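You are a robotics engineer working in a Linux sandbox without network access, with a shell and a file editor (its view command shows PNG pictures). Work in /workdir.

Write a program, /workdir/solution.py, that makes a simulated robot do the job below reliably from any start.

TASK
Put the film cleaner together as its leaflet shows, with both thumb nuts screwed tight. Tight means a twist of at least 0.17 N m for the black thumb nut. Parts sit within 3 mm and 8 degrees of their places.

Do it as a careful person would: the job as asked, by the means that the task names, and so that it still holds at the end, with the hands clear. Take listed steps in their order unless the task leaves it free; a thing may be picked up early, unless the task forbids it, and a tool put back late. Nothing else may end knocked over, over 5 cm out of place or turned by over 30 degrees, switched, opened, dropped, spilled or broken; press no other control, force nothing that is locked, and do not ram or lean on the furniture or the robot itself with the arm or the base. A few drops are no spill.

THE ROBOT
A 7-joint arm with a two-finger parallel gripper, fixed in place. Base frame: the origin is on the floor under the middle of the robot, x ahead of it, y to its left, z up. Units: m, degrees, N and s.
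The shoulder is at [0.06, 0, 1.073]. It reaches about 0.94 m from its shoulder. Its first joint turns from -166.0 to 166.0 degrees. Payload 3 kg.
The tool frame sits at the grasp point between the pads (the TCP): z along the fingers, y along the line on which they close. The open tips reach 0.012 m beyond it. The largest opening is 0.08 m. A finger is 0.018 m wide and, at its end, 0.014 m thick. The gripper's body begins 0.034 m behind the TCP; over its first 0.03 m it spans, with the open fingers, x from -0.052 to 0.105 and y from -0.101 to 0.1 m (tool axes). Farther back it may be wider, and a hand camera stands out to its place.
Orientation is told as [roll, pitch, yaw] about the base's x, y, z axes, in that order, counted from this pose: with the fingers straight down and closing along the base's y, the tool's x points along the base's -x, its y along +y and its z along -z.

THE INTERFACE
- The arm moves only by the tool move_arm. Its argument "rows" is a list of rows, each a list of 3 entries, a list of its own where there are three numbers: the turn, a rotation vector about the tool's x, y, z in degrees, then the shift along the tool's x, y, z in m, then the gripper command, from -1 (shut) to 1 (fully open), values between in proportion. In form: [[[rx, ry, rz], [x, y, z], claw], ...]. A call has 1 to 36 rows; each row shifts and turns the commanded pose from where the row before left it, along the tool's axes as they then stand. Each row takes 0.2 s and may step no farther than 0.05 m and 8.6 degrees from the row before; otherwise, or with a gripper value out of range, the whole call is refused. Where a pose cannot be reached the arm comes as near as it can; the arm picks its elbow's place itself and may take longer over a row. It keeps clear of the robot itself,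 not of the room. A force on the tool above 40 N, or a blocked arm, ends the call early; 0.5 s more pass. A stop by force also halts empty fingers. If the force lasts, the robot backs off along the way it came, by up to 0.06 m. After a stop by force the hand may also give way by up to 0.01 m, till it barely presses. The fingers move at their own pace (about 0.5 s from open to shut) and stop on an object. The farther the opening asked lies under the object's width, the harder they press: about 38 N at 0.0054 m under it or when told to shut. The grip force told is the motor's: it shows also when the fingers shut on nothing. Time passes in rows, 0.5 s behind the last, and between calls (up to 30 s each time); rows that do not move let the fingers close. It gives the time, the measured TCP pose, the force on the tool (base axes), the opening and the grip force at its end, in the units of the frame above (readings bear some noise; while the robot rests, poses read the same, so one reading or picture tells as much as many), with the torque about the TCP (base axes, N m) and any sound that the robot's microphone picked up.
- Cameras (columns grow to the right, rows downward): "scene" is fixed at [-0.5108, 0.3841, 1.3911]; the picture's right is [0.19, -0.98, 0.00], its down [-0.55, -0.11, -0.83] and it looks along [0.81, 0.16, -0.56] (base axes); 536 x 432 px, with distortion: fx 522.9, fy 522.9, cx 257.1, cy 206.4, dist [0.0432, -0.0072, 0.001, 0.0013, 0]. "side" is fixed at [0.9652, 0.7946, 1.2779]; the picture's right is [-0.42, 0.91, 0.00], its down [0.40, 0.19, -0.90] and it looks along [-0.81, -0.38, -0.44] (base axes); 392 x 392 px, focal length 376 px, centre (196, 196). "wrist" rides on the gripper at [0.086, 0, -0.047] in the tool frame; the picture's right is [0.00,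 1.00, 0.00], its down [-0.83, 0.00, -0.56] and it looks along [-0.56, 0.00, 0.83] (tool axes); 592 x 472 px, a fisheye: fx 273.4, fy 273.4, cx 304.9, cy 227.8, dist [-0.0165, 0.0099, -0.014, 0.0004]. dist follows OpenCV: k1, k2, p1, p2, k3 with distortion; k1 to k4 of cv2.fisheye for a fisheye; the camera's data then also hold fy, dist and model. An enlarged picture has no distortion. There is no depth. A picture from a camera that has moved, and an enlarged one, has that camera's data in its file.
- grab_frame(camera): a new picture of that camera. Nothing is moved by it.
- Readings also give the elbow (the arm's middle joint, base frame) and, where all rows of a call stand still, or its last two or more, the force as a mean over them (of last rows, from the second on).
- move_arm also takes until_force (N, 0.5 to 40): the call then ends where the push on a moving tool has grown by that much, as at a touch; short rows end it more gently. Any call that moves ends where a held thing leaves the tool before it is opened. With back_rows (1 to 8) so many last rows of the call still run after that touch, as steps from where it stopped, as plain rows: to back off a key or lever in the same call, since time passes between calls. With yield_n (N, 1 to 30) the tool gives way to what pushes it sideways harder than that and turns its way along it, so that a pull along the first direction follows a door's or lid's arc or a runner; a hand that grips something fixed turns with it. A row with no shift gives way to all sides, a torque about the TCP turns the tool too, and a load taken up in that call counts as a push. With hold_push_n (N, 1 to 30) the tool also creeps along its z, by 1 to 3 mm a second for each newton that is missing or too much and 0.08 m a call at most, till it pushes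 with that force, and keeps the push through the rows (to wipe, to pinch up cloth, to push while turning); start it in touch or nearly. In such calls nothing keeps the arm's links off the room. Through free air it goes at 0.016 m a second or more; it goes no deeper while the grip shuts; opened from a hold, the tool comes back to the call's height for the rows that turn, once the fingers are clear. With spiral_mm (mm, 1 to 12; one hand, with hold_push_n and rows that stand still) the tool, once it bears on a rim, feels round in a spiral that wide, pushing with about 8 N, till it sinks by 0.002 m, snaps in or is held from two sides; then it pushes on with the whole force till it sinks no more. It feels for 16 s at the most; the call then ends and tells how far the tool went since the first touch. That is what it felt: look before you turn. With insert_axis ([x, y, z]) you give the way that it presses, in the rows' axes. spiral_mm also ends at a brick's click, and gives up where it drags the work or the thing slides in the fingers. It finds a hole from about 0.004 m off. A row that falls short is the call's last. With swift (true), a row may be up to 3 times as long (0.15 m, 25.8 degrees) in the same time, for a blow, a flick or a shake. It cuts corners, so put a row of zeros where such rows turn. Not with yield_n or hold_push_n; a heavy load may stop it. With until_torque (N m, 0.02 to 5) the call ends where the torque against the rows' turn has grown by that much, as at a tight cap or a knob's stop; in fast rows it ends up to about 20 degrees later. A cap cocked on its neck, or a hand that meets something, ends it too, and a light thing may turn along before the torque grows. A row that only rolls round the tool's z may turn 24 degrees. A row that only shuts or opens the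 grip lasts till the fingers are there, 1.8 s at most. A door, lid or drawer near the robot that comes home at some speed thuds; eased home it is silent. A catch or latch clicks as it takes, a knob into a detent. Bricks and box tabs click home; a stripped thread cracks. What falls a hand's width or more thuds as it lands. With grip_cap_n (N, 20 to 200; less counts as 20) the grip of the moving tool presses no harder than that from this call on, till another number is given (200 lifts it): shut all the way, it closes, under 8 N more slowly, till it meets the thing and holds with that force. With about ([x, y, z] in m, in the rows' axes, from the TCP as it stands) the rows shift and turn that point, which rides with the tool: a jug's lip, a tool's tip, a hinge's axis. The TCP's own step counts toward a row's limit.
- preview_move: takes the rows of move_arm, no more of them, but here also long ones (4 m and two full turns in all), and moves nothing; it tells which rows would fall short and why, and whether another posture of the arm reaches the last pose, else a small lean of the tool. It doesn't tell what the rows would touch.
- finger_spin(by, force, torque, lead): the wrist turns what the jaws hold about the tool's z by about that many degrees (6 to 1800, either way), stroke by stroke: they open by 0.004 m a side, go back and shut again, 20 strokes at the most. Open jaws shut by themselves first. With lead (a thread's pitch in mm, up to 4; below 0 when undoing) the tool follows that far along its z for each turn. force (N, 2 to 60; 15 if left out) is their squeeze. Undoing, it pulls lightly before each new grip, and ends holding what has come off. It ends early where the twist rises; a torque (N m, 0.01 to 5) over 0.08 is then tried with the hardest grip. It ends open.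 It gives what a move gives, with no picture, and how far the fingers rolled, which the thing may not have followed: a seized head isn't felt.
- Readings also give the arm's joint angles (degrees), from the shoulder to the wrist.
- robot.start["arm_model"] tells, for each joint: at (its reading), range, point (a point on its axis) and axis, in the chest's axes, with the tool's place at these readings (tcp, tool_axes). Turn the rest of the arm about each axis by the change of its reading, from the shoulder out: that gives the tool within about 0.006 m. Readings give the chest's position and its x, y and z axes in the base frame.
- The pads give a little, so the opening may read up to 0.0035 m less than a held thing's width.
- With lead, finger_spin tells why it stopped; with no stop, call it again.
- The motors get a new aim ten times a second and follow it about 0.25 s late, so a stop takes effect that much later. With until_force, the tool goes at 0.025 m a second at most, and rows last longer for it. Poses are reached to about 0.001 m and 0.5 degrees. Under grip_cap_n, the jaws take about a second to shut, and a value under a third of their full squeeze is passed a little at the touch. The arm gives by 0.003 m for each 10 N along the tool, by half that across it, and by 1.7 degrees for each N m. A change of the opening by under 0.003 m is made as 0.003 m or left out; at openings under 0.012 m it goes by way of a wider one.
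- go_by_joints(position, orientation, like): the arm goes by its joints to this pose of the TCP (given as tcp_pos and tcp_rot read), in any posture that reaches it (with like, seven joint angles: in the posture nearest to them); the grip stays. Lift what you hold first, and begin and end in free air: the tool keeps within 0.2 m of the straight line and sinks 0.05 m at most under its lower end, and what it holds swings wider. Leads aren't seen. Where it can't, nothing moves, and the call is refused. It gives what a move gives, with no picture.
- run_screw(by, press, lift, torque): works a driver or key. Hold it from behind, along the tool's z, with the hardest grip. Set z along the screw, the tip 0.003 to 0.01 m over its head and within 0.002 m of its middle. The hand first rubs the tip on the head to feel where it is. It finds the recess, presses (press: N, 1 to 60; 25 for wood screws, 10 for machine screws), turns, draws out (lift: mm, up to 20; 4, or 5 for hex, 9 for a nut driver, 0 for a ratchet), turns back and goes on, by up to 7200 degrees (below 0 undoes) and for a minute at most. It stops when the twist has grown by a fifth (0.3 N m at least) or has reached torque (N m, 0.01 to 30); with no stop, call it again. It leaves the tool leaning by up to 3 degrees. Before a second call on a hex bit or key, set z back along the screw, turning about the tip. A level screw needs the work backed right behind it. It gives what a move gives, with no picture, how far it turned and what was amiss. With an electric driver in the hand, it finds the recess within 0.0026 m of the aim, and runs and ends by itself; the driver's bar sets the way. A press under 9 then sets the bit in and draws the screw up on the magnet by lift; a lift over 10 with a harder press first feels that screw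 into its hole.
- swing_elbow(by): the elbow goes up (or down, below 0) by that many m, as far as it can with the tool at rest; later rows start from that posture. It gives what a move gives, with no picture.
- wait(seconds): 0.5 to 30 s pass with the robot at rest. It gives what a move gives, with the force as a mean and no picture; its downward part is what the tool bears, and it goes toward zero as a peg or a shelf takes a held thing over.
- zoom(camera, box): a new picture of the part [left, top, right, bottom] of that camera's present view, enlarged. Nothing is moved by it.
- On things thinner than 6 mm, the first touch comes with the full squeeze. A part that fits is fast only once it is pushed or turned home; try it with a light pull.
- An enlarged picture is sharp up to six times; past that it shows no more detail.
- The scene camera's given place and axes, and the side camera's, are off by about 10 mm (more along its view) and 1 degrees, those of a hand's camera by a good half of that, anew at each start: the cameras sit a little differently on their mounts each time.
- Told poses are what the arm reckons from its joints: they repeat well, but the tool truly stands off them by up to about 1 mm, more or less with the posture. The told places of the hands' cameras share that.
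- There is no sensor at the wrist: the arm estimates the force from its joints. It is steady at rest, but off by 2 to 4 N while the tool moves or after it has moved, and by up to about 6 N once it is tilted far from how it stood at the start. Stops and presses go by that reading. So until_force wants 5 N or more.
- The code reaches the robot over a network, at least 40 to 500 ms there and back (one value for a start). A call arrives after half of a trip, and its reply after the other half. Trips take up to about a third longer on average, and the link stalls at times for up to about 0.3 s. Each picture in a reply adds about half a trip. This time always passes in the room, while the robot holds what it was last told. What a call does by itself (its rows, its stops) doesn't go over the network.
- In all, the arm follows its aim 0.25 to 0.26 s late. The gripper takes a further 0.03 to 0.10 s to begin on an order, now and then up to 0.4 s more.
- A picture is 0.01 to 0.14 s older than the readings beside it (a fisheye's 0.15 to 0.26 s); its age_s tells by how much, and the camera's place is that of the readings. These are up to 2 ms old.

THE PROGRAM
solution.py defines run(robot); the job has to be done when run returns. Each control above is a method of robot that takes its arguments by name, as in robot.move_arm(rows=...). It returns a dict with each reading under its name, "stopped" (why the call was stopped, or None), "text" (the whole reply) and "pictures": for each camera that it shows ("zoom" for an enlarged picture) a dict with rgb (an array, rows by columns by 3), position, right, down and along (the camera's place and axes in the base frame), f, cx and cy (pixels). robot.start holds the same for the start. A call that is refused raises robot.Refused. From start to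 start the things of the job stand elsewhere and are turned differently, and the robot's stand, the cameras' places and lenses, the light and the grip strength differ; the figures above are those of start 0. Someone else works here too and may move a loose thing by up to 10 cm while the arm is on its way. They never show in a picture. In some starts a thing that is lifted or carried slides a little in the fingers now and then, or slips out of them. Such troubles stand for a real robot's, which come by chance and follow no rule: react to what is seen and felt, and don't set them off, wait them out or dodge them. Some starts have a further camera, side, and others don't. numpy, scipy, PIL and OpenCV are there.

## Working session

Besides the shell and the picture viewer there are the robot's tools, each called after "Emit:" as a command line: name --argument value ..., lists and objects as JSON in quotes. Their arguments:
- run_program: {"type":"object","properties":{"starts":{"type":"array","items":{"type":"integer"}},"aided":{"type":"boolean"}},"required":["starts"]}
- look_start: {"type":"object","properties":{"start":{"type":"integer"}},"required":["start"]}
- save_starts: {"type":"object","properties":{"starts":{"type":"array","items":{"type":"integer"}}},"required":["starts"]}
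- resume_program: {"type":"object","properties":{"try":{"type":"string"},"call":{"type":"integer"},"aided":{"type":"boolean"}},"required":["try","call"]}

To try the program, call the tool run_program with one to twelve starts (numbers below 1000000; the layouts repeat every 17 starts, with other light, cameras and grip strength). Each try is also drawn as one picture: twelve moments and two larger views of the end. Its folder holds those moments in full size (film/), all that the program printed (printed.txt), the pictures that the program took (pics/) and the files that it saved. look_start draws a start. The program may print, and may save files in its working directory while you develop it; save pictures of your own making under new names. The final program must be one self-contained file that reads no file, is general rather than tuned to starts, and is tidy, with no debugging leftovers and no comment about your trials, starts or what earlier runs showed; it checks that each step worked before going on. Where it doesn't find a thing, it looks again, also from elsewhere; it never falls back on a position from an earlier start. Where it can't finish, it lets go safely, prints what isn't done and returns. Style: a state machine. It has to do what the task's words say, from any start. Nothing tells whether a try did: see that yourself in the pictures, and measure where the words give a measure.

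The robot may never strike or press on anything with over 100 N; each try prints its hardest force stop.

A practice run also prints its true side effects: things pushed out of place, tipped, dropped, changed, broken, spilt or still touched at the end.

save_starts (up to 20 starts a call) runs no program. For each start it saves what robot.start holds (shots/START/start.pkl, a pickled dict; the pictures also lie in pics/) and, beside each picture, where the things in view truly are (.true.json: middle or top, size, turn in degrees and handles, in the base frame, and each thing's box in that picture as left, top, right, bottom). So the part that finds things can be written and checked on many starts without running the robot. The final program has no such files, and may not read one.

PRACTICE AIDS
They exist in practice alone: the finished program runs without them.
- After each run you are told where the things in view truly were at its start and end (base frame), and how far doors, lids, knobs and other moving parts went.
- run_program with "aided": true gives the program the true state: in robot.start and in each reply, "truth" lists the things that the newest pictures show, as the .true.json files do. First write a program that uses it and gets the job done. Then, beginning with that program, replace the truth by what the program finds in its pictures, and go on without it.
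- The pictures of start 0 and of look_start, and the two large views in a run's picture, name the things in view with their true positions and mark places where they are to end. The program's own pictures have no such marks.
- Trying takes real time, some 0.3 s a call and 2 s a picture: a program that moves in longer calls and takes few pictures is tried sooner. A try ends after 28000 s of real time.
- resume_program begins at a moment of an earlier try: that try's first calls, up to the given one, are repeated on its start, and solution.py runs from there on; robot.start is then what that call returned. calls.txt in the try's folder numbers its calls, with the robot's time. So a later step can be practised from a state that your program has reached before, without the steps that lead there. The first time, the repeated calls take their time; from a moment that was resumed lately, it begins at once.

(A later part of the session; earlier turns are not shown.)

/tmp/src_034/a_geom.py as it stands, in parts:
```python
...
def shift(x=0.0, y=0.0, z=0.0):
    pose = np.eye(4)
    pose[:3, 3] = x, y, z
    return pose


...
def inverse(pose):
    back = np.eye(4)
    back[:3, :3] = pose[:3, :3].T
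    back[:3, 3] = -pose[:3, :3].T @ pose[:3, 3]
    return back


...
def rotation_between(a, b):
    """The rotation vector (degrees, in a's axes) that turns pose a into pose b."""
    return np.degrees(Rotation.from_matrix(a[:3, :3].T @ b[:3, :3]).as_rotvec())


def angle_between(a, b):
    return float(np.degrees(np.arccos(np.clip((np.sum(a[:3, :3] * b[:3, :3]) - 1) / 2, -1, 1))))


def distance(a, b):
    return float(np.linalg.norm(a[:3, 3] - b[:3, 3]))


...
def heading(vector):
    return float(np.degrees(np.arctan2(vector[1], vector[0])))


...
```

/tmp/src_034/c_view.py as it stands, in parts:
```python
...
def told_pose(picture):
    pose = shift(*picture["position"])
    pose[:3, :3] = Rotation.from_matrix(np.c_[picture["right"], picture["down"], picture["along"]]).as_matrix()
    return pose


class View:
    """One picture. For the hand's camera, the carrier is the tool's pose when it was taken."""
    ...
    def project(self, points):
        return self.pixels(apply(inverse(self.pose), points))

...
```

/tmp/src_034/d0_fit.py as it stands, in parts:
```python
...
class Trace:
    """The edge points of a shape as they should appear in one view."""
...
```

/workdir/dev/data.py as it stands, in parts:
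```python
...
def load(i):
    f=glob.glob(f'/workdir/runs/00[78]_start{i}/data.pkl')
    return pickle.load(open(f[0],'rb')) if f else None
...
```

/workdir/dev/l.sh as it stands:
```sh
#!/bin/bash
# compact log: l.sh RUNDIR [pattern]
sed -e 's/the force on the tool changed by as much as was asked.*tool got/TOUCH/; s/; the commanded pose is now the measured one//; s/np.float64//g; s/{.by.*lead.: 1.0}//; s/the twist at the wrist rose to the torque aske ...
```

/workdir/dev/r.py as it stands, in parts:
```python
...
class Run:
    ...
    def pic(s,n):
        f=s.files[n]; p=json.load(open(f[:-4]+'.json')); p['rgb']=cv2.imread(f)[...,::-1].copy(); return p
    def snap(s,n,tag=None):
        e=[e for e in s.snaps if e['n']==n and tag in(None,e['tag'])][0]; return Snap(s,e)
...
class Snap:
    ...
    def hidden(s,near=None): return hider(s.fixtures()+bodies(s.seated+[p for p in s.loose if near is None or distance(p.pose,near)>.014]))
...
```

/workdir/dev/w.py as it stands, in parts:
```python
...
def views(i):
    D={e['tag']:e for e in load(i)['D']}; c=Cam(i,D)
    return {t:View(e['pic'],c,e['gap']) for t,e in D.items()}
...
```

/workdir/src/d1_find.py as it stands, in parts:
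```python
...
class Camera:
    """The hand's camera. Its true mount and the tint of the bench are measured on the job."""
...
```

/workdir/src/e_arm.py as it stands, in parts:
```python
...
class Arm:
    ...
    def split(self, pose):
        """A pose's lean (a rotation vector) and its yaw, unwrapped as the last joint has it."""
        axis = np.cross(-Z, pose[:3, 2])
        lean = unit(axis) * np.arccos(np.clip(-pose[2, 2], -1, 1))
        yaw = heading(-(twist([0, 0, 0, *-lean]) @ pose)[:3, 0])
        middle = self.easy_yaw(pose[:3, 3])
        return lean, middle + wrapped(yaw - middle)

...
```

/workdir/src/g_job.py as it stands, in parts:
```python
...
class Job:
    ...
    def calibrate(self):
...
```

```bash
cd /workdir && bash dev/l.sh runs/037_start115 'task|!!|lie|> move|held|lowered|seat r' 190 | awk '/does not go in/ && !f {f=NR} {l[NR]=$0} END {for(i=f-26;i<f+14;i++) print l[i]}'; echo; bash dev/l.sh runs/037_start208 'task|!!|lie|> move|held|near' 190 | awk '/did not close/ && !f {f=NR} {l[NR]=$0} END {for(i=f-6;i<f+6;i++) print l[i]}'; grep -h 'passed its limit' runs/037_*/log.txt | cut -c1-220
```

```text
[375 656] lowered, 1.1 above; err [ 0.2 -0.1 1.1] [ 0.0 -0.0 -0.1] F [ 0.5 -0.6 3.8] [ -28.7 -130.4 27.4] z[-43.2 43.5 -79.0] cam -45
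[395 690] lie 0.91 rank 0 [ -29.6 -129.4 11.7] yaw 46.3 xz 0.3 tilt 0.7 ERR [ 0.3 -0.5 0.1] dyaw 0.4 ttilt 0 1.5s
[395 690] task red seats=True cost 0.1 play 16 w 22 hold [ 0.0 0.0 12.7] tool [ -29.5 -129.6 24.4] z[ -0.5 1.1 -100.0] cam -134 0.2s
[405 701] held 1.00 moved [-0.2 -0.2 -0.1] rot [ 0.3 0.9 -0.2] gap 0.021 36.3 ERR [0.5 0.1 1.0] dyaw 0.1 ttilt 0
[408 710] held 0.92 moved [-0.1 1.3 -0.2] rot [0.3 0.3 0.2] gap 0.021 36.1 ERR [ 0.1 -1.2 0.2] dyaw -0.3 ttilt 1
[411 714] lowered, -0.4 above; err [ 0.1 0.0 -0.4] [-0.1 -0.1 -0.0] F [-1.6 4.0 2.2] [-61.7 0.8 129.2] z[ -2.2 -0.9 -100.0] cam 0
[420 725] seat red 0.86 off [ 0.4 -1.1 -0.6] askew 4.0 ERR [-0.0 -1.6 0.8] dyaw -0.4 ttilt 4
[433 750] lie 0.71 rank 2 [ 38.7 -61.8 11.1] yaw 131.5 xz 0.8 tilt 89.1 ERR [ 0.6 -0.7 0.5] dyaw -0.4 ttilt 90 1.4s
[433 750] task red seats=False cost 12.8 play 5 w 24 hold [-1.2 6.4 0.0] tool [ 39.5 -62.9 17.4] z[-29.8 35.9 -88.5] cam -48 0.6s
[443 762] held 0.94 moved [0.2 0.8 0.5] rot [-0.0 0.6 -0.3] gap 0.0237 35.9 ERR [ 0.2 -1.8 1.0] dyaw 1.0 ttilt 89
[446 772] held 1.00 moved [-1.5 0.7 2.1] rot [ 0.8 0.6 -0.7] gap 0.0237 36.2 ERR [-0.2 -1.0 -0.7] dyaw 4.1 ttilt 89
[449 777] lowered, 0.0 above; err [ 0.4 -0.3 0.0] [-0.2 0.3 -0.1] F [-0.4 -0.6 3.3] [ 323.8 -126.7 16.2] z[ 70.1 -20.1 -68.4] cam -17
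[468 814] lie 0.82 rank 1 [ 329.2 -128.8 8.3] yaw -99.7 xz -87.3 tilt 92.7 ERR [ 0.6 -0.2 -0.3] dyaw 5.4 ttilt 90 1.2s
[468 814] task red seats=True cost 2.5 play 16 w 22 hold [-7.3 0.0 11.5] tool [ 332.3 -117.4 15.0] z[-15.1 -56.4 -81.2] cam -106 0.3s
[478 826] held 0.88 moved [-0.3 0.3 -0.2] rot [0.0 1.0 0.1] gap 0.0213 36.2 ERR [-0.4 -0.1 0.1] dyaw 57.9 ttilt 90
[481 835] held 0.85 moved [-4.2 0.7 -0.9] rot [ 0.3 -16.8 -0.0] gap 0.0213 35.6 ERR [-1.4 -1.2 3.8] dyaw -0.3 ttilt 3
[483 836] held 0.85 moved [-0.0 0.7 -0.0] rot [ 0.3 -0.8 0.1] gap 0.0213 35.9 ERR [-2.4 -2.1 4.1] dyaw -1.0 ttilt 14
[485 839] lowered, 6.1 above; err [ 0.2 -0.8 6.1] [ 0.2 -0.1 -0.1] F [-0.6 -0.6 3.9] [ 68.3 1.6 128.4] z[-64.7 -1.0 -76.2] cam 0
[488 842] held 0.85 moved [ 0.1 -0.3 0.1] rot [ 0.1 0.7 -0.1] gap 0.0213 36.0 ERR [-2.1 -1.6 4.1] dyaw -0.9 ttilt 14
[490 844] lowered, 6.0 above; err [-0.5 0.2 6.0] [ 0.1 -0.4 -0.2] F [0.6 2.2 2.3] [ 67.7 1.4 128.3] z[-65.6 -1.1 -75.5] cam 0
[493 847] held 0.95 moved [0.1 0.0 0.1] rot [-0.0 -0.4 0.0] gap 0.0213 35.6 ERR [-2.2 -1.5 3.3] dyaw -0.9 ttilt 14
[495 850] lowered, 6.5 above; err [0.0 0.4 6.5] [ 0.0 -0.2 -0.1] F [0.1 0.7 6.0] [ 69.6 1.3 128.4] z[-65.1 -1.1 -75.9] cam 0
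[498 852] held 0.82 moved [-0.1 0.2 -0.1] rot [-0.0 -0.4 0.1] gap 0.0213 36.2 ERR [-2.1 -1.5 4.0] dyaw -0.5 ttilt 14
[500 855] lowered, 6.4 above; err [0.3 0.7 6.4] [-0.0 -0.2 -0.1] F [-0.4 0.9 10.1] [ 68.4 0.1 128.2] z[-64.6 -1.1 -76.3] cam 0
[503 857] held 0.77 moved [ 0.0 -0.0 0.0] rot [ 0.1 0.0 -0.0] gap 0.0213 35.7 ERR [-2.7 -1.8 3.5] dyaw -0.9 ttilt 14
[505 860] lowered, 6.5 above; err [ 0.6 -0.7 6.5] [-0.5 0.5 0.1] F [ 1.6 -5.5 6.6] [ 68.5 2.6 128.5] z[-64.6 -1.2 -76.3] cam 0
[506 861] !! Setback('the pressure block does not go in')
[509 864] held 0.74 moved [ 0.0 -0.0 0.0] rot [-0.0 -0.0 0.0] gap 0.0213 36.4 ERR [-3.0 -1.6 3.5] dyaw -0.8 ttilt 14
[511 867] lowered, 6.1 above; err [-0.2 -0.6 6.1] [0.2 0.2 0.2] F [-0.4 0.7 4.3] [ 68.5 1.4 128.4] z[-64.6 -1.2 -76.3] cam 0
[514 869] held 0.86 moved [-0.0 0.2 -0.0] rot [ 0.2 -0.2 -0.1] gap 0.0213 36.0 ERR [-2.1 -1.9 3.0] dyaw -0.9 ttilt 14
[516 872] lowered, 6.3 above; err [0.5 0.3 6.3] [ 0.1 -0.1 0.0] F [ 0.6 -2.4 9.5] [ 67.7 1.5 128.2] z[-64.4 -1.6 -76.5] cam 0
[519 874] held 0.69 moved [ 0.0 -0.2 0.0] rot [-0.0 -0.0 0.0] gap 0.0213 35.6 ERR [-2.0 -1.2 3.7] dyaw -1.2 ttilt 14
[521 877] lowered, 6.5 above; err [0.3 0.5 6.5] [ 0.0 -0.0 0.1] F [ 0.3 -0.7 4.8] [ 69.5 1.4 128.3] z[-64.4 -1.5 -76.5] cam 0
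[524 880] held 0.74 moved [-0.0 0.2 -0.0] rot [ 0.1 -0.1 0.1] gap 0.0213 35.9 ERR [-2.7 -2.1 3.0] dyaw -0.7 ttilt 14
[526 882] lowered, 6.4 above; err [1.0 0.4 6.4] [ 0.6 -0.0 -0.2] F [0.2 1.5 4.4] [ 68.6 0.2 128.3] z[-64.3 -1.6 -76.6] cam 0
[529 885] held 0.75 moved [-0.1 -0.1 -0.1] rot [-0.1 0.0 0.0] gap 0.0213 36.4 ERR [-2.9 -1.6 3.6] dyaw -0.7 ttilt 14
[531 888] lowered, 6.1 above; err [ 0.9 -0.6 6.1] [-0.5 -0.3 -0.1] F [ 1.8 -3.6 7.6] [ 68.5 2.8 128.4] z[-64.3 -1.5 -76.6] cam 0
[534 890] held 0.74 moved [-0.0 -0.1 -0.0] rot [ 0.0 -0.0 -0.0] gap 0.0213 36.8 ERR [-2.5 -2.0 3.5] dyaw -1.2 ttilt 14
[537 894] lowered, 1.6 above; err [-1.4 -0.4 1.6] [ 0.1 -0.6 -0.2] F [-1.3 0.5 8.7] [ 66.6 1.3 128.3] z[-64.3 -1.6 -76.6] cam 0
[546 906] seat red 0.69 off [-0.8 -0.3 0.1] askew 6.8 ERR [-0.2 -0.7 1.5] dyaw 1.0 ttilt 11

[290 515] held 1.00 moved [-0.1 -0.6 -0.1] rot [-0.5 -0.3 -0.4] gap 0.0266 40.8 ERR [-0.1 -1.2 0.3] dyaw -0.1 ttilt 3
[293 519] > move_arm {'until_force': 6} stopped in row 5: TOUCH F [1.4, 0.1, -0.9] gap 0.0266 tcp [ -29.0 -132.0 24.7]
[311 552] lie 0.96 rank 0 [ -28.3 -129.3 13.0] yaw 90.7 xz 0.7 tilt 0.8 ERR [ 1.0 -0.9 0.6] dyaw 0.7 ttilt 0 1.6s
[311 552] task red seats=True cost 0.1 play 16 w 22 hold [ 0.0 0.0 12.7] tool [ -28.2 -129.5 25.7] z[ -0.7 1.3 -100.0] cam -89 0.3s
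[315 559] near 1.00 moved [-0.1 0.0 -0.2] 0.9 ERR [ 0.9 -0.9 0.4] dyaw -0.1 ttilt 0
[317 560] near 0.83 moved [-1.6 0.4 -1.2] 1.1 ERR [59.5 29.5 0.4] dyaw 53.8 ttilt 90
[320 565] !! Setback('the fingers did not close on the pressure block')
[336 595] lie 0.82 rank 2 [-118.2 -175.2 11.7] yaw 42.0 xz 0.5 tilt 90.2 ERR [ 1.1 -0.8 0.2] dyaw 0.1 ttilt 90 1.4s
[336 595] task red seats=False cost 12.0 play 9 w 17 hold [ 0.0 2.6 12.4] tool [-109.9 -184.4 14.3] z[ 14.4 -14.7 -97.9] cam -48 2.8s
[340 604] near 0.87 moved [ 0.1 -0.5 -0.0] 0.7 ERR [ 1.2 -1.3 0.2] dyaw -0.3 ttilt 90
[342 605] near 0.88 moved [ 0.1 -0.5 -0.3] 0.8 ERR [ 1.2 -1.2 -0.1] dyaw -0.4 ttilt 90
[343 608] > move_arm {'until_force': 9} stopped in row 11: the force on the tool passed its limit at 40 N (the readings are from after the stop) F [0.7, -1.4, -1.2] gap 0.0259 tcp [-109.7 -1
[343   608]    > move_arm {'until_force': 9} stopped in row 11: the force on the tool passed its limit at 40 N (the readings are from after the stop); the commanded pose is now the measured one None  F [0.7, -1.4, -1.2] 
```

```bash
cd /workdir && cat dev/r.py; cat > dev/t_end.py <<'EOF'
import pickle,sys,glob,numpy as np
for d in sorted(glob.glob(sys.argv[1])):
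    try: S=pickle.load(open(d+'/snap.pkl','rb'))
    except Exception as e: continue
    last={}
    out=[]
    for s in S[::-1]:
        tr=s['truth'] or []
        b=[t for t in tr if 'block' in t['name'] and t['centre'][2]>0.85]
        if len(b)==2: out=[(t['tilt']) for t in b]; break
    seats=[ [t['tilt'] for t in s['truth'] if 'block' in t['name'] and t['centre'][2]>0.85] for s in S if s['tag']=='seat' and s['truth'] and s['seated']>=4]
    print(d[5:],s['seated'],out,seats)
EOF
python3 dev/t_end.py 'runs/03[47]*'
```

```text
# offline access to a run: snaps with their views
exec(open('/workdir/dev/data.py').read())
import json,os
np.set_printoptions(precision=1,suppress=True,linewidth=200,floatmode='fixed')
NAME={'white adhesive roll':WHITE_ROLL,'blue tacky roll':BLUE_ROLL,'red pressure block':BLOCK,'yellow bridge':BRIDGE,'black thumb nut':NUT}
class Run:
    def __init__(s,name):
        s.dir=sorted(glob.glob(f'/workdir/runs/{name}*'))[0] if not name.startswith('/') else name
        s.snaps=pickle.load(open(s.dir+'/snap.pkl','rb'))
        calls=[l.split() for l in open(s.dir+'/calls.txt')]
        ns=[int(c[0]) for c in calls if c[0].isdigit() and len(c)>3 and c[3] in('zoom','grab_frame')]
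        fs=[f for f in sorted(glob.glob(s.dir+'/pics/*.png'),key=lambda f:int(os.path.basename(f).split('_')[0])) if not os.path.basename(f).startswith('000')]
        s.files=dict(zip(ns,fs))
    def pic(s,n):
        f=s.files[n]; p=json.load(open(f[:-4]+'.json')); p['rgb']=cv2.imread(f)[...,::-1].copy(); return p
    def snap(s,n,tag=None):
        e=[e for e in s.snaps if e['n']==n and tag in(None,e['tag'])][0]; return Snap(s,e)
    def all(s,tag): return (Snap(s,e) for e in s.snaps if e['tag']==tag)
class Snap:
    def __init__(s,run,e):
        s.__dict__.update(e); s.run=run; s.told_mount=e['told']; s.bench_tint=e['tint']
        s.bench=apply(s.frame,grid((-0.18,0.40),(-0.20,0.20),0.005,[0.0]))
        s.views=[View(run.pic(n),s,g) for n,g in e['views']]
        s.parts=[Part(KINDS[k],p) for k,p in e['parts']]; s.loose=[Part(KINDS[k],p) for k,p in e['loose']]
        s.seated=[Part(st.kind,s.frame@st.pose) for st in STEPS[:e['seated']]]
    def fixtures(s): return [(sh,s.frame) for sh in (FRAME,FITTINGS,NEIGHBOURS)]+[(LEAFLET,s.leaflet)]
    def hidden(s,near=None): return hider(s.fixtures()+bodies(s.seated+[p for p in s.loose if near is None or distance(p.pose,near)>.014]))
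def colourmap(v):
    im=np.zeros(v.rgb.shape,np.float32)
    for c,k in dict(blue=(255,80,0),red=(0,0,255),yellow=(0,220,255),white=(255,255,255),black=(0,200,0)).items(): im+=v.member(c)[...,None]*k
    return np.clip(im,0,255).astype(np.uint8)
034_start10 8 [6, 1] [[6], [6, 1], [6, 1], [6, 1], [6, 1]]
034_start101 8 [1, 6] [[5], [1, 6], [1, 6], [1, 6], [1, 6]]
034_start104 8 [2, 4] [[1], [2, 4], [2, 4], [2, 4], [2, 4]]
034_start110 8 [2, 2] [[5], [3, 3], [2, 2], [2, 2], [2, 2]]
034_start114 8 [5, 5] [[5], [5, 4], [5, 5], [5, 5], [5, 5]]
034_start115 8 [1, 1] [[1], [1, 1], [1, 1], [1, 1]]
034_start117 8 [6, 1] [[6], [6, 1], [6, 1], [6, 1], [6, 1]]
034_start118 8 [6, 3] [[6], [6, 3], [6, 3], [6, 3], [6, 3], [6, 3]]
034_start119 8 [6, 2] [[6], [6, 2], [6, 2], [6, 2], [6, 2], [6, 2]]
034_start3 8 [3, 5] [[3], [3, 5], [3, 5], [3, 5], [3, 5], [3, 5]]
034_start51 8 [4, 2] [[2], [4, 2], [4, 2], [4, 2], [4, 2]]
037_start115 8 [4, 2] [[4], [4, 11], [4, 2], [4, 2], [4, 2]]
037_start117 8 [3, 3] [[3], [3, 3], [3, 3], [3, 3], [3, 3]]
037_start119 8 [2, 4] [[1], [2, 4], [2, 4], [2, 4], [2, 4]]
037_start205 8 [1, 1] [[2], [1, 1], [1, 1], [1, 1], [1, 1]]
037_start208 8 [5, 6] [[6], [5, 6], [5, 6], [5, 6], [5, 6]]
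037_start209 8 [1, 0] [[1], [1, 0], [1, 0], [1, 0], [1, 0]]
037_start210 8 [5, 5] [[5], [5, 5], [5, 5], [5, 5], [5, 5]]
037_start211 8 [6, 4] [[6], [6, 4], [6, 4], [6, 4], [6, 4]]
037_start213 8 [4, 4] [[3], [4, 4], [4, 4], [4, 4], [4, 4]]
037_start215 8 [4, 2] [[2], [4, 2], [4, 2], [4, 2], [4, 2]]
037_start218 8 [2, 1] [[2], [2, 1], [2, 1], [2, 1], [2, 1]]
```

```bash
cd /workdir && export OMP_NUM_THREADS=1; grep -n "def draw" -A14 dev/data.py; cat > /tmp/v1.py <<'EOF'
exec(open('/workdir/dev/r.py').read())
R=Run('037_start115')
ims=[]
for n in (478,481,483,493):
    s=R.snap(n,'held'); v=s.views[0]
    for pose in (s.guess,s.parts[0].pose):
        im=np.ascontiguousarray(R.pic(v_n:=[e for e in R.snaps if e['n']==n][0]['views'][0][0])['rgb'][...,::-1])
        t=Trace(v,BLOCK.shape,inverse(v.pose)@pose,s.hidden())
        c=v.project(pose[:3,3]); 
        for p in t.pixels: cv2.circle(im,(int(p[0]*16),int(p[1]*16)),14,(0,255,0),-1,cv2.LINE_AA,4)
        h=int(v.f*0.03/np.linalg.norm(pose[:3,3]-v.eye)); c=v.project(s.guess[:3,3]).astype(int)
        im=cv2.getRectSubPix(im,(2*h,2*h),(float(c[0]),float(c[1]))); ims.append(cv2.resize(im,(360,360),interpolation=cv2.INTER_CUBIC))
cv2.imwrite('/tmp/v1.png',np.vstack([np.hstack(ims[0::2]),np.hstack(ims[1::2])]))
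EOF
python3 /tmp/v1.py
```

```text
11:def draw(v,items,sc=1,hidden=None):
12-    im=cv2.resize(np.clip(v.rgb,0,255).astype(np.uint8)[...,::-1],None,fx=sc,fy=sc,interpolation=cv2.INTER_CUBIC).copy()
13-    for shape,pose in items:
14-        t=Trace(v,shape,inverse(v.pose)@pose,hidden)
15-        for p,r in zip(t.pixels,t.rim):
16-            q=np.round((p+.5)*sc-.5).astype(int); cv2.rectangle(im,tuple(map(int,q)),tuple(map(int,q+(sc>1))),(0,255,0) if r else (255,0,255),-1)
17-    return im
18-def mont(ims,n,f='/workdir/pics/a.png',sc=1):
19-    h=max(i.shape[0] for i in ims); w=max(i.shape[1] for i in ims); W=np.zeros((h*((len(ims)+n-1)//n),w*n,3),np.uint8)
20-    for j,i in enumerate(ims): W[j//n*h:j//n*h+i.shape[0],j%n*w:j%n*w+i.shape[1]]=i
21-    cv2.imwrite(f,W if sc==1 else cv2.resize(W,None,fx=sc,fy=sc,interpolation=cv2.INTER_AREA))
```

View /tmp/v1.png

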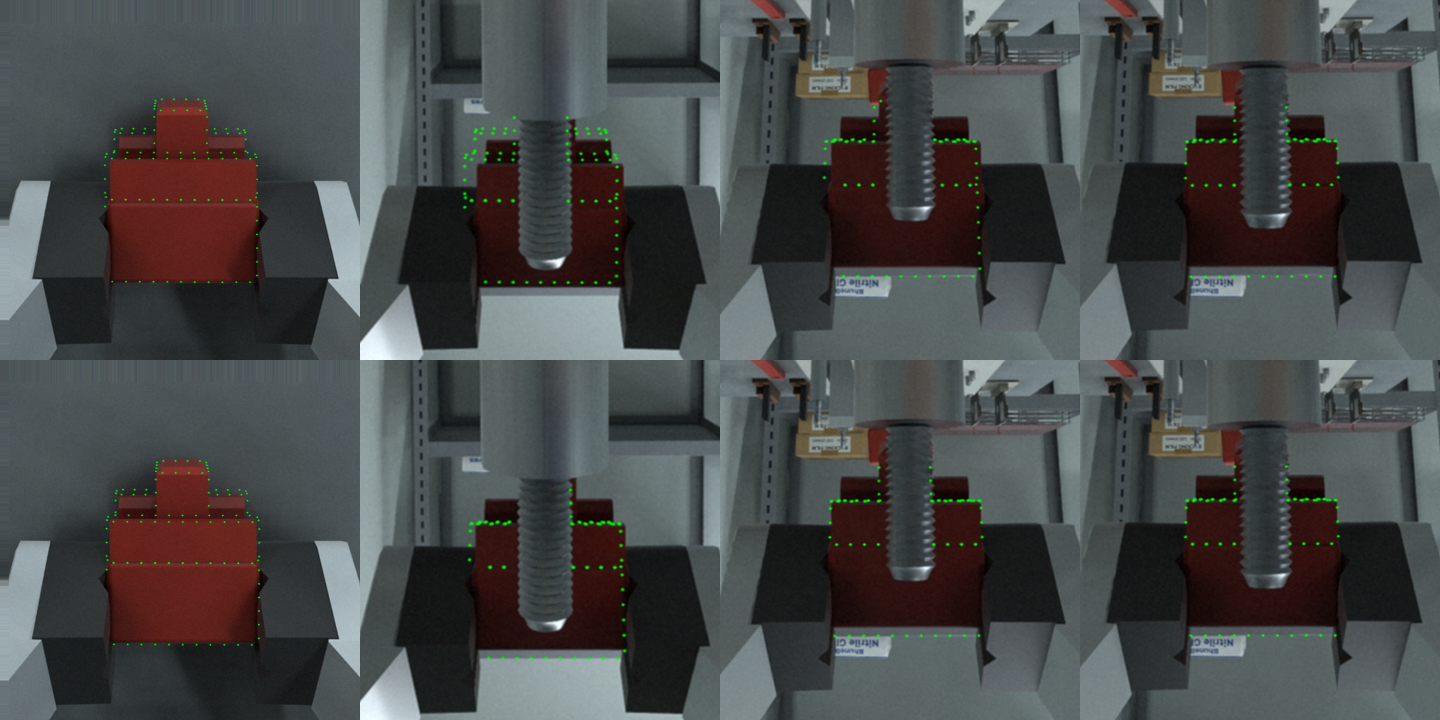

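```bash
cd /workdir && export OMP_NUM_THREADS=1; cat > /tmp/v2.py <<'EOF'
exec(open('/workdir/dev/r.py').read())
rows=[]
for d in sorted(glob.glob('/workdir/runs/03[47]*')):
    R=Run(d)
    for e in R.snaps:
        if e['tag']!='held': continue
        f=R.files[e['views'][0][0]]; p=json.load(open(f[:-4]+'.json'))
        car=told_pose(p)@inverse(e['told']); D=inverse(e['tool'])@car
        h=inverse(e['tool'])@e['parts'][0][1]; g=inverse(e['tool'])@e['guess']
        rows.append((distance(car,e['tool'])*1000,angle_between(car,e['tool']),d[-12:],e['n'],D[:3,3]*1000,(h-g)[:3,3]*1000))
a=np.array([r[:2] for r in rows]); print(len(a),np.percentile(a,[50,90,99,100],axis=0).round(2).tolist())
for r in sorted(rows,key=lambda r:-r[0])[:12]: print(r)
print([r for r in rows if '115' in r[2] and r[3] in (478,481,483)])
EOF
python3 /tmp/v2.py | sed 's/array//g'
```

```text
528 [[1.59, 0.1], [2.36, 0.21], [2.86, 0.32], [3.03, 0.61]]
(3.033064301334245, 0.2255591451878124, '037_start215', 83, ([-2.9,  0.4,  0.7]), ([-0.3,  0.0,  0.0]))
(2.949609336089409, 0.21867109828450557, '037_start215', 182, ([-2.9, -0.2,  0.7]), ([-0.1, -0.1, -0.1]))
(2.913865631001862, 0.17556683889975414, '037_start215', 185, ([-2.8,  0.2,  0.8]), ([1.0, 0.2, 1.2]))
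(2.8892638659204852, 0.2050459011455488, '037_start211', 210, ([ 2.1, -2.0,  0.3]), ([ 2.6, -1.1,  0.3]))
(2.887042880267668, 0.2271151234069738, '037_start215', 429, ([-2.8,  0.3,  0.5]), ([-0.3, -0.2, -0.3]))
(2.867298352148816, 0.32237242050139975, '037_start215', 150, ([-2.8,  0.6,  0.5]), ([-1.1, -0.7, -0.4]))
(2.839683563453402, 0.25149889374299333, '037_start215', 318, ([-2.7,  0.5,  0.6]), ([-0.3,  0.3, -0.0]))
(2.7181888048636997, 0.20975983878386117, '037_start215', 313, ([-2.7, -0.3,  0.3]), ([-0.4, -0.7,  0.2]))
(2.712885386823075, 0.21321820787454648, '037_start211', 136, ([ 2.0, -1.8,  0.3]), ([-0.0, -0.1,  0.0]))
(2.7099741947901315, 0.23262826715588655, '037_start211', 171, ([ 2.0, -1.8,  0.2]), ([1.8, 0.1, 0.7]))
(2.691026390688921, 0.2247255365517588, '037_start215', 81, ([-2.6,  0.3,  0.5]), ([-4.4,  0.1,  0.9]))
(2.6730102224552614, 0.15343899232452557, '037_start211', 284, ([ 1.8, -2.0,  0.3]), ([ 0.2, -0.6,  0.1]))
[(0.8038809338932018, 0.015085988502061916, '037_start115', 478, ([-0.3,  0.6,  0.5]), ([-0.3,  0.3, -0.2])), (2.076597366675967, 0.1064884510835105, '037_start115', 481, ([-0.8,  1.9, -0.3]), ([-4.2,  0.7, -0.9])), (2.272170446117756, 0.090257248460799, '037_start115', 483, ([-1.1,  2.0, -0.1]), ([-0.0,  0.7, -0.0]))]
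```

```bash
cd /workdir && export OMP_NUM_THREADS=1; cat runs/037_start215/pics/$(ls runs/037_start215/pics | grep json | grep -v true | sed -n 30p); echo; cat > /tmp/v3.py <<'EOF'
exec(open('/workdir/dev/r.py').read())
import re
np.set_printoptions(precision=2)
for d in sorted(glob.glob('/workdir/runs/037*')):
    R=Run(d); told=R.snaps[0]['told']; J={}
    for l in open(d+'/joints.txt'):
        g=re.findall(r'\[([^\]]*)\]',l); n=int(l.split()[0])
        T=shift(*np.array(g[2].split(),float)/1000); T[:3,:3]=Rotation.from_euler('xyz',np.array(g[3].split(),float),degrees=True).as_matrix(); J[n]=T@FINGERS_DOWN
    A=[];y=[];rot=[];Rs=[];sec=[]
    for n,f in R.files.items():
        if 'wrist' not in f and 'zoom' not in f: continue
        k=max([k for k in J if k<n],default=None)
        if k is None: continue
        p=json.load(open(f[:-4]+'.json')); car=told_pose(p)@inverse(told); T=J[k]
        A.append(np.c_[T[:3,:3],np.eye(3)]); y.append((car-T)[:3,3]*1000); rot.append(T[:3,:3]@rotation_between(T,car))
    A=np.vstack(A); y=np.concatenate(y); x=np.linalg.lstsq(A,y,rcond=None)[0]; res=(y-A@x).reshape(-1,3)
    rot=np.concatenate(rot); xr=np.linalg.lstsq(A,rot,rcond=None)[0]; rr=(rot-A@xr).reshape(-1,3)
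    print(d[-8:],len(res),'a',x[:3],'b',x[3:],'res',res.std(0),'max',np.abs(res).max().round(1),'rot b',xr[3:],rr.std(0))
EOF
python3 /tmp/v3.py
```

```text
{"position": [0.1471, 0.29, 0.9011], "right": [-0.1758, 0.9845, 0.0006], "down": [0.8149, 0.1451, 0.5611], "along": [0.5523, 0.0991, -0.8277], "f": 622.7, "cx": 300.0, "cy": 351.6, "age_s": 0.193}
start115 219 a [-0.70  0.91  0.11] b [-0.44 -0.87  0.19] res [0.17 0.18 0.16] max 0.9 rot b [-0.02 -0.01 -0.10] [0.03 0.03 0.03]
start117 121 a [ 0.75 -0.12  0.14] b [0.81 0.14 0.30] res [0.17 0.17 0.19] max 0.9 rot b [0.01 0.03 0.01] [0.03 0.03 0.04]
start119 150 a [-0.59  0.55  0.39] b [-0.62 -0.47  0.23] res [0.19 0.16 0.20] max 0.7 rot b [ 0.03  0.01 -0.00] [0.03 0.03 0.04]
start205 217 a [-0.06  1.21  0.03] b [-0.34 -1.08  0.30] res [0.18 0.15 0.19] max 0.6 rot b [0.03 0.06 0.02] [0.03 0.03 0.04]
start208 164 a [ 0.69  0.48 -0.03] b [ 0.68 -0.37  0.22] res [0.17 0.15 0.18] max 1.0 rot b [ 0.06 -0.04 -0.00] [0.03 0.03 0.04]
start209 142 a [0.78 0.69 0.28] b [ 0.67 -0.51  0.24] res [0.18 0.18 0.21] max 0.6 rot b [0.02 0.10 0.00] [0.04 0.04 0.04]
start210 120 a [0.18 0.78 0.39] b [ 0.35 -0.76  0.40] res [0.21 0.18 0.23] max 0.8 rot b [-0.02  0.03  0.01] [0.04 0.04 0.07]
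start211 119 a [ 1.01 -0.82  0.77] b [0.80 1.09 0.62] res [0.25 0.19 0.20] max 1.2 rot b [ 0.08 -0.05 -0.07] [0.04 0.04 0.08]
start213 136 a [-1.13 -0.11  0.07] b [-1.17  0.17  0.14] res [0.16 0.17 0.17] max 0.5 rot b [ 0.07  0.04 -0.06] [0.03 0.03 0.04]
start215 127 a [-1.46  0.08  0.72] b [-1.10 -0.22  0.38] res [0.21 0.20 0.19] max 1.0 rot b [ 0.02 -0.09  0.01] [0.04 0.03 0.05]
start218 136 a [-0.22  0.75  0.53] b [-0.22 -0.94  0.49] res [0.21 0.18 0.25] max 1.2 rot b [-0.02  0.02  0.01] [0.04 0.04 0.07]
```

```bash
cd /workdir && export OMP_NUM_THREADS=1; cat dev/t_raw.py; grep -h calib runs/037*/log.txt | cut -c1-150; sed -n 1,26p runs/037_start215/calls.txt | tr '\n' ';'
```

```text
# rebuild calibration for a run without snaps
exec(open('/workdir/dev/r.py').read())
def raw(d,F0):
    R=Run.__new__(Run); R.dir=d
    calls=[c for c in (l.split() for l in open(d+'/calls.txt')) if c[0].isdigit() and len(c)>3 and c[3] in('zoom','grab_frame')]
    fs=[f for f in sorted(glob.glob(d+'/pics/*.png'),key=lambda f:int(os.path.basename(f).split('_')[0])) if not os.path.basename(f).startswith('000')]
    R.files={int(c[0]):f for c,f in zip(calls,fs)}; kind={int(c[0]):c[3] for c in calls}
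    z=[n for n in R.files if kind[n]=='zoom'][3]; ns=[n for n in sorted(R.files) if n<=z][-9:]
    cam=Camera.__new__(Camera); cam.mount=cam.told_mount=Run('019_start4').snaps[0]['told']; cam.bench=None
    wides=[View(R.pic(n),cam,.08) for n in ns if kind[n]=='grab_frame']; closes=[View(R.pic(n),cam,.08) for n in ns[:-1] if kind[n]=='zoom']
    F,s=cam.calibrate(F0,wides,closes,View(R.pic(z),cam,.04)); cam.learn_bench(wides[0],F); print('calib',s,F[:3,3]*1000)
    return R,cam,F
[ 20    21]   calib 0.83 [466.2 324.1 740.4] -44.95 mount [-0.7  2.5 -2.7] rot [ 0.1 -0.6 -0.0] shoulder [ -58.4 -516.3  332.4] 2.7s
[ 21    22]   calib 0.82 [ 99.9 560.0 739.6] 0.09 mount [-3.2 -7.5 -3.1] rot [-0.3 -0.5 -0.3] shoulder [ -40.8 -559.9  333.3] 4.1s
[ 23    25]   calib 0.80 [ 98.4 559.3 742.3] 0.35 mount [ 7.2 -1.0  5.4] rot [-0.2  0.7 -0.3] shoulder [ -41.9 -559.0  330.7] 2.9s
[ 24    28]   calib 0.78 [298.8 457.8 739.5] 0.15 mount [-2.2 -3.4  9.6] rot [-0.6 -0.3  0.3] shoulder [-239.8 -457.1  333.5] 3.0s
[ 20    21]   calib 0.88 [201.2 459.5 739.5] 0.04 mount [0.5 1.4 1.8] rot [-0.0 -0.5 -0.9] shoulder [-141.5 -459.6  333.6] 3.0s
[ 20    23]   calib 0.87 [254.4 536.7 739.2] -44.88 mount [ 7.8 -3.4 -5.2] rot [-0.0 -0.5 -0.7] shoulder [ 240.9 -517.4  333.7] 5.4s
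[ 20    27]   calib 0.86 [100.1 608.7 739.6] 0.01 mount [3.5 1.3 3.5] rot [ 0.1 -0.5  0.0] shoulder [ -40.4 -608.9  333.5] 2.9s
[ 21    33]   calib 0.88 [150.9 511.5 739.5] 0.01 mount [ 4.4 -1.2  2.0] rot [-0.3  0.6 -0.1] shoulder [ -90.9 -511.5  333.4] 2.8s
[ 21    21]   calib 0.87 [324.1 466.9 740.8] -44.85 mount [-1.6  7.5 -4.2] rot [0.1 0.5 0.1] shoulder [ 141.7 -517.1  332.1] 2.9s
[ 21    28]   calib 0.82 [ 49.3 459.8 740.1] -0.02 mount [-0.3 -3.8  4.6] rot [0.3 0.1 0.0] shoulder [  11.0 -459.7  332.9] 2.8s
[ 20    28]   calib 0.79 [ 99.8 558.9 740.0] -0.02 mount [ 2.7  1.8 16.1] rot [ 0.3  0.5 -0.4] shoulder [ -39.7 -558.8  333.0] 2.8s
1 0.2 s preview_move;2 0.5 s grab_frame;3 0.9 s grab_frame;4 1.4 s grab_frame;5 3.6 s move_arm;6 7.0 s move_arm;7 7.3 s grab_frame;8 9.7 s move_arm;9 10.0 s grab_frame;10 14.8 s move_arm;11 15.1 s grab_frame;12 15.6 s zoom;13 19.4 s move_arm;14 19.7 s grab_frame;15 20.1 s zoom;16 23.9 s move_arm;17 24.2 s grab_frame;18 24.7 s zoom;19 26.0 s move_arm;20 26.3 s zoom;21 27.7 s move_arm;22 31.5 s move_arm;23 34.3 s move_arm;24 34.6 s grab_frame;25 37.4 s move_arm;26 37.7 s grab_frame;
```

```bash
cd /workdir && export OMP_NUM_THREADS=1; cat > dev/t_cal2.py <<'EOF'
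# calibration with carriers from the tcp readings
exec(open('/workdir/dev/r.py').read())
import re,sys
np.set_printoptions(precision=1)
def tcps(d):
    J={}
    for l in open(d+'/joints.txt'):
        g=re.findall(r'\[([^\]]*)\]',l); J[int(l.split()[0])]=np.array(g[2].split(),float)/1000
    return lambda n:J[max(k for k in J if k<n)]
for d in sorted(glob.glob('/workdir/runs/'+sys.argv[1])):
    R=Run(d); at=tcps(d); e=R.snaps[0]
    kind={int(c[0]):c[3] for c in (l.split() for l in open(d+'/calls.txt')) if c[0].isdigit() and len(c)>3}
    z=[n for n in R.files if kind[n]=='zoom'][3]; ns=[n for n in sorted(R.files) if n<=z][-9:]
    out=[]
    for fix in (0,1):
        cam=Camera.__new__(Camera); cam.mount=cam.told_mount=e['told']; cam.bench=None
        def V(n,g):
            v=View(R.pic(n),cam,g)
            if fix: v.carrier[:3,3]=at(n)
            return v
        wides=[V(n,.08) for n in ns if kind[n]=='grab_frame']; closes=[V(n,.08) for n in ns[:-1] if kind[n]=='zoom']
        F,s=cam.calibrate(e['frame'],wides,closes,V(z,.04))
        out.append(f'{s:.2f} {F[:3,3]*1000} {heading(F[:3,0]):.2f} m{(inverse(e["told"])@cam.mount)[:3,3]*1000}')
    print(d[-8:],' -> '.join(out),flush=True)
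EOF
python3 dev/t_cal2.py '037*'
```

```text
start115 0.83 [466.2 324.1 740.4] -44.96 m[-0.7  2.4 -2.7] -> 0.84 [466.7 325.2 740.0] -44.96 m[-0.9  2.4 -2.1]
start117 0.81 [ 99.9 560.0 739.6] 0.10 m[-3.2 -7.6 -3.2] -> 0.82 [ 99.2 559.8 739.8] 0.09 m[-3.2 -7.6 -3.7]
start119 0.80 [ 98.4 559.3 742.3] 0.35 m[ 7.2 -1.0  5.4] -> 0.87 [ 99.0 559.9 740.2] 0.07 m[ 8.0 -1.4  7.7]
start205 0.78 [298.8 457.8 739.5] 0.15 m[-2.2 -3.4  9.6] -> 0.80 [299.4 458.9 739.2] -0.07 m[-2.3 -3.4  9.6]
start208 0.88 [201.2 459.5 739.5] 0.04 m[0.5 1.4 1.8] -> 0.88 [200.4 459.8 739.5] -0.05 m[0.6 1.4 1.4]
start209 0.88 [254.4 536.7 739.2] -44.88 m[ 7.8 -3.4 -5.2] -> 0.88 [253.7 537.0 739.3] -44.86 m[ 7.7 -3.2 -5.6]
start210 0.86 [100.1 608.7 739.6] 0.02 m[3.5 1.3 3.5] -> 0.87 [ 99.9 609.6 739.8] 0.09 m[3.3 1.2 3.3]
start211 0.88 [150.9 511.5 739.5] 0.01 m[ 4.4 -1.2  2.0] -> 0.89 [149.9 510.4 739.8] 0.16 m[ 4.2 -1.2  1.3]
start213 0.87 [324.1 466.9 740.8] -44.85 m[-1.6  7.5 -4.2] -> 0.87 [325.2 466.7 740.2] -44.90 m[-1.5  7.4 -3.5]
start215 0.84 [ 49.3 459.8 740.1] -0.05 m[-0.1 -3.7  4.7] -> 0.85 [ 50.4 460.1 739.9] 0.00 m[ 0.1 -3.3  5.7]
start218 0.79 [ 99.8 558.9 740.0] -0.02 m[ 2.7  1.8 16.0] -> 0.81 [100.1 560.0 740.2] 0.12 m[ 2.4  1.8 16.1]
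```

```bash
cd /workdir && cat > solution.py <<'EOF'
def run(robot):
    r=robot.move_arm(rows=[[[0,0,5],[0.03,0.02,0],1]]*3)
    print({k:v for k,v in r.items() if k not in('pictures','text','truth')})
    for r in (robot.grab_frame(camera='wrist'),robot.zoom(camera='wrist',box=[200,200,300,300]),robot.zoom(camera='wrist',box=[200,200,300,300])):
        print({k:v for k,v in r.items() if k not in('pictures','text','truth')},[p['position'] for p in r['pictures'].values()])
EOF
```

```text
(no output)
```

Emit:
run_program --starts '[0]' --aided true

```text
start 0: the program ran to its end; ended at 2 s after 4 calls; force stops 0; side effects: none; picture: runs/038_start0/film.png
truly, at the start (base frame, m): white adhesive roll middle [0.416, 0.41, 0.753], turned 164.0 degrees; blue tacky roll middle [0.205, 0.491, 0.751], turned 61.0 degrees; blue tacky roll middle [0.046, 0.614, 0.751], turned -174.0 degrees; white adhesive roll middle [0.262, 0.729, 0.753], turned 165.0 degrees; red pressure block middle [0.132, 0.715, 0.752], turned -130.0 degrees; red pressure block middle [0.411, 0.763, 0.752], turned -79.0 degrees; yellow bridge middle [0.103, 0.648, 0.744], turned 8.0 degrees; black thumb nut middle [0.242, 0.405, 0.747], turned -66.0 degrees; black thumb nut middle [0.367, 0.695, 0.747], turned 90.0 degrees
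truly, at the end (base frame, m): white adhesive roll middle [0.416, 0.41, 0.753], turned 164.0 degrees; blue tacky roll middle [0.205, 0.491, 0.751], turned 61.0 degrees; blue tacky roll middle [0.046, 0.614, 0.751], turned -174.0 degrees; white adhesive roll middle [0.262, 0.729, 0.753], turned 165.0 degrees; red pressure block middle [0.132, 0.715, 0.752], turned -130.0 degrees; red pressure block middle [0.411, 0.763, 0.752], turned -79.0 degrees; yellow bridge middle [0.103, 0.648, 0.744], turned 8.0 degrees; black thumb nut middle [0.242, 0.405, 0.747], turned -66.0 degrees; black thumb nut middle [0.367, 0.695, 0.747], turned 90.0 degrees
{'stopped': None, 't': 1.3, 'tcp_pos': [0.3172, 0.3392, 1.1049], 'tcp_rot': [0.0, -0.3, -14.9], 'wrist_force': [0.0, 0.8, 1.1], 'torque': [-0.02, -0.07, -0.08], 'finger_gap': 0.08, 'grip_force': 0.0, 'joint angles': [38.5, -23.4, 13.1, 137.3, 5.4, 65.6, 63.2], 'elbow': [0.0081, -0.018, 1.3951], "joints allow a turn about the tool's z of": [60.0, -330.0], 'chest position': [0.0001, -0.0, 1.073], 'chest axes': [[1.0, 0.0001, 0.0], [-0.0001, 1.0, 0.0001], [0.0, -0.0001, 1.0]]}
{'stopped': None, 'taken': ''} [array([0.2334, 0.3613, 1.1523])]
{'stopped': None, '5.45 times; it has an f, cx and cy of its own': ''} [array([0.2334, 0.3612, 1.1523])]
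{'stopped': None, '5.45 times; it has an f, cx and cy of its own': ''} [array([0.2334, 0.3611, 1.1523])]
```

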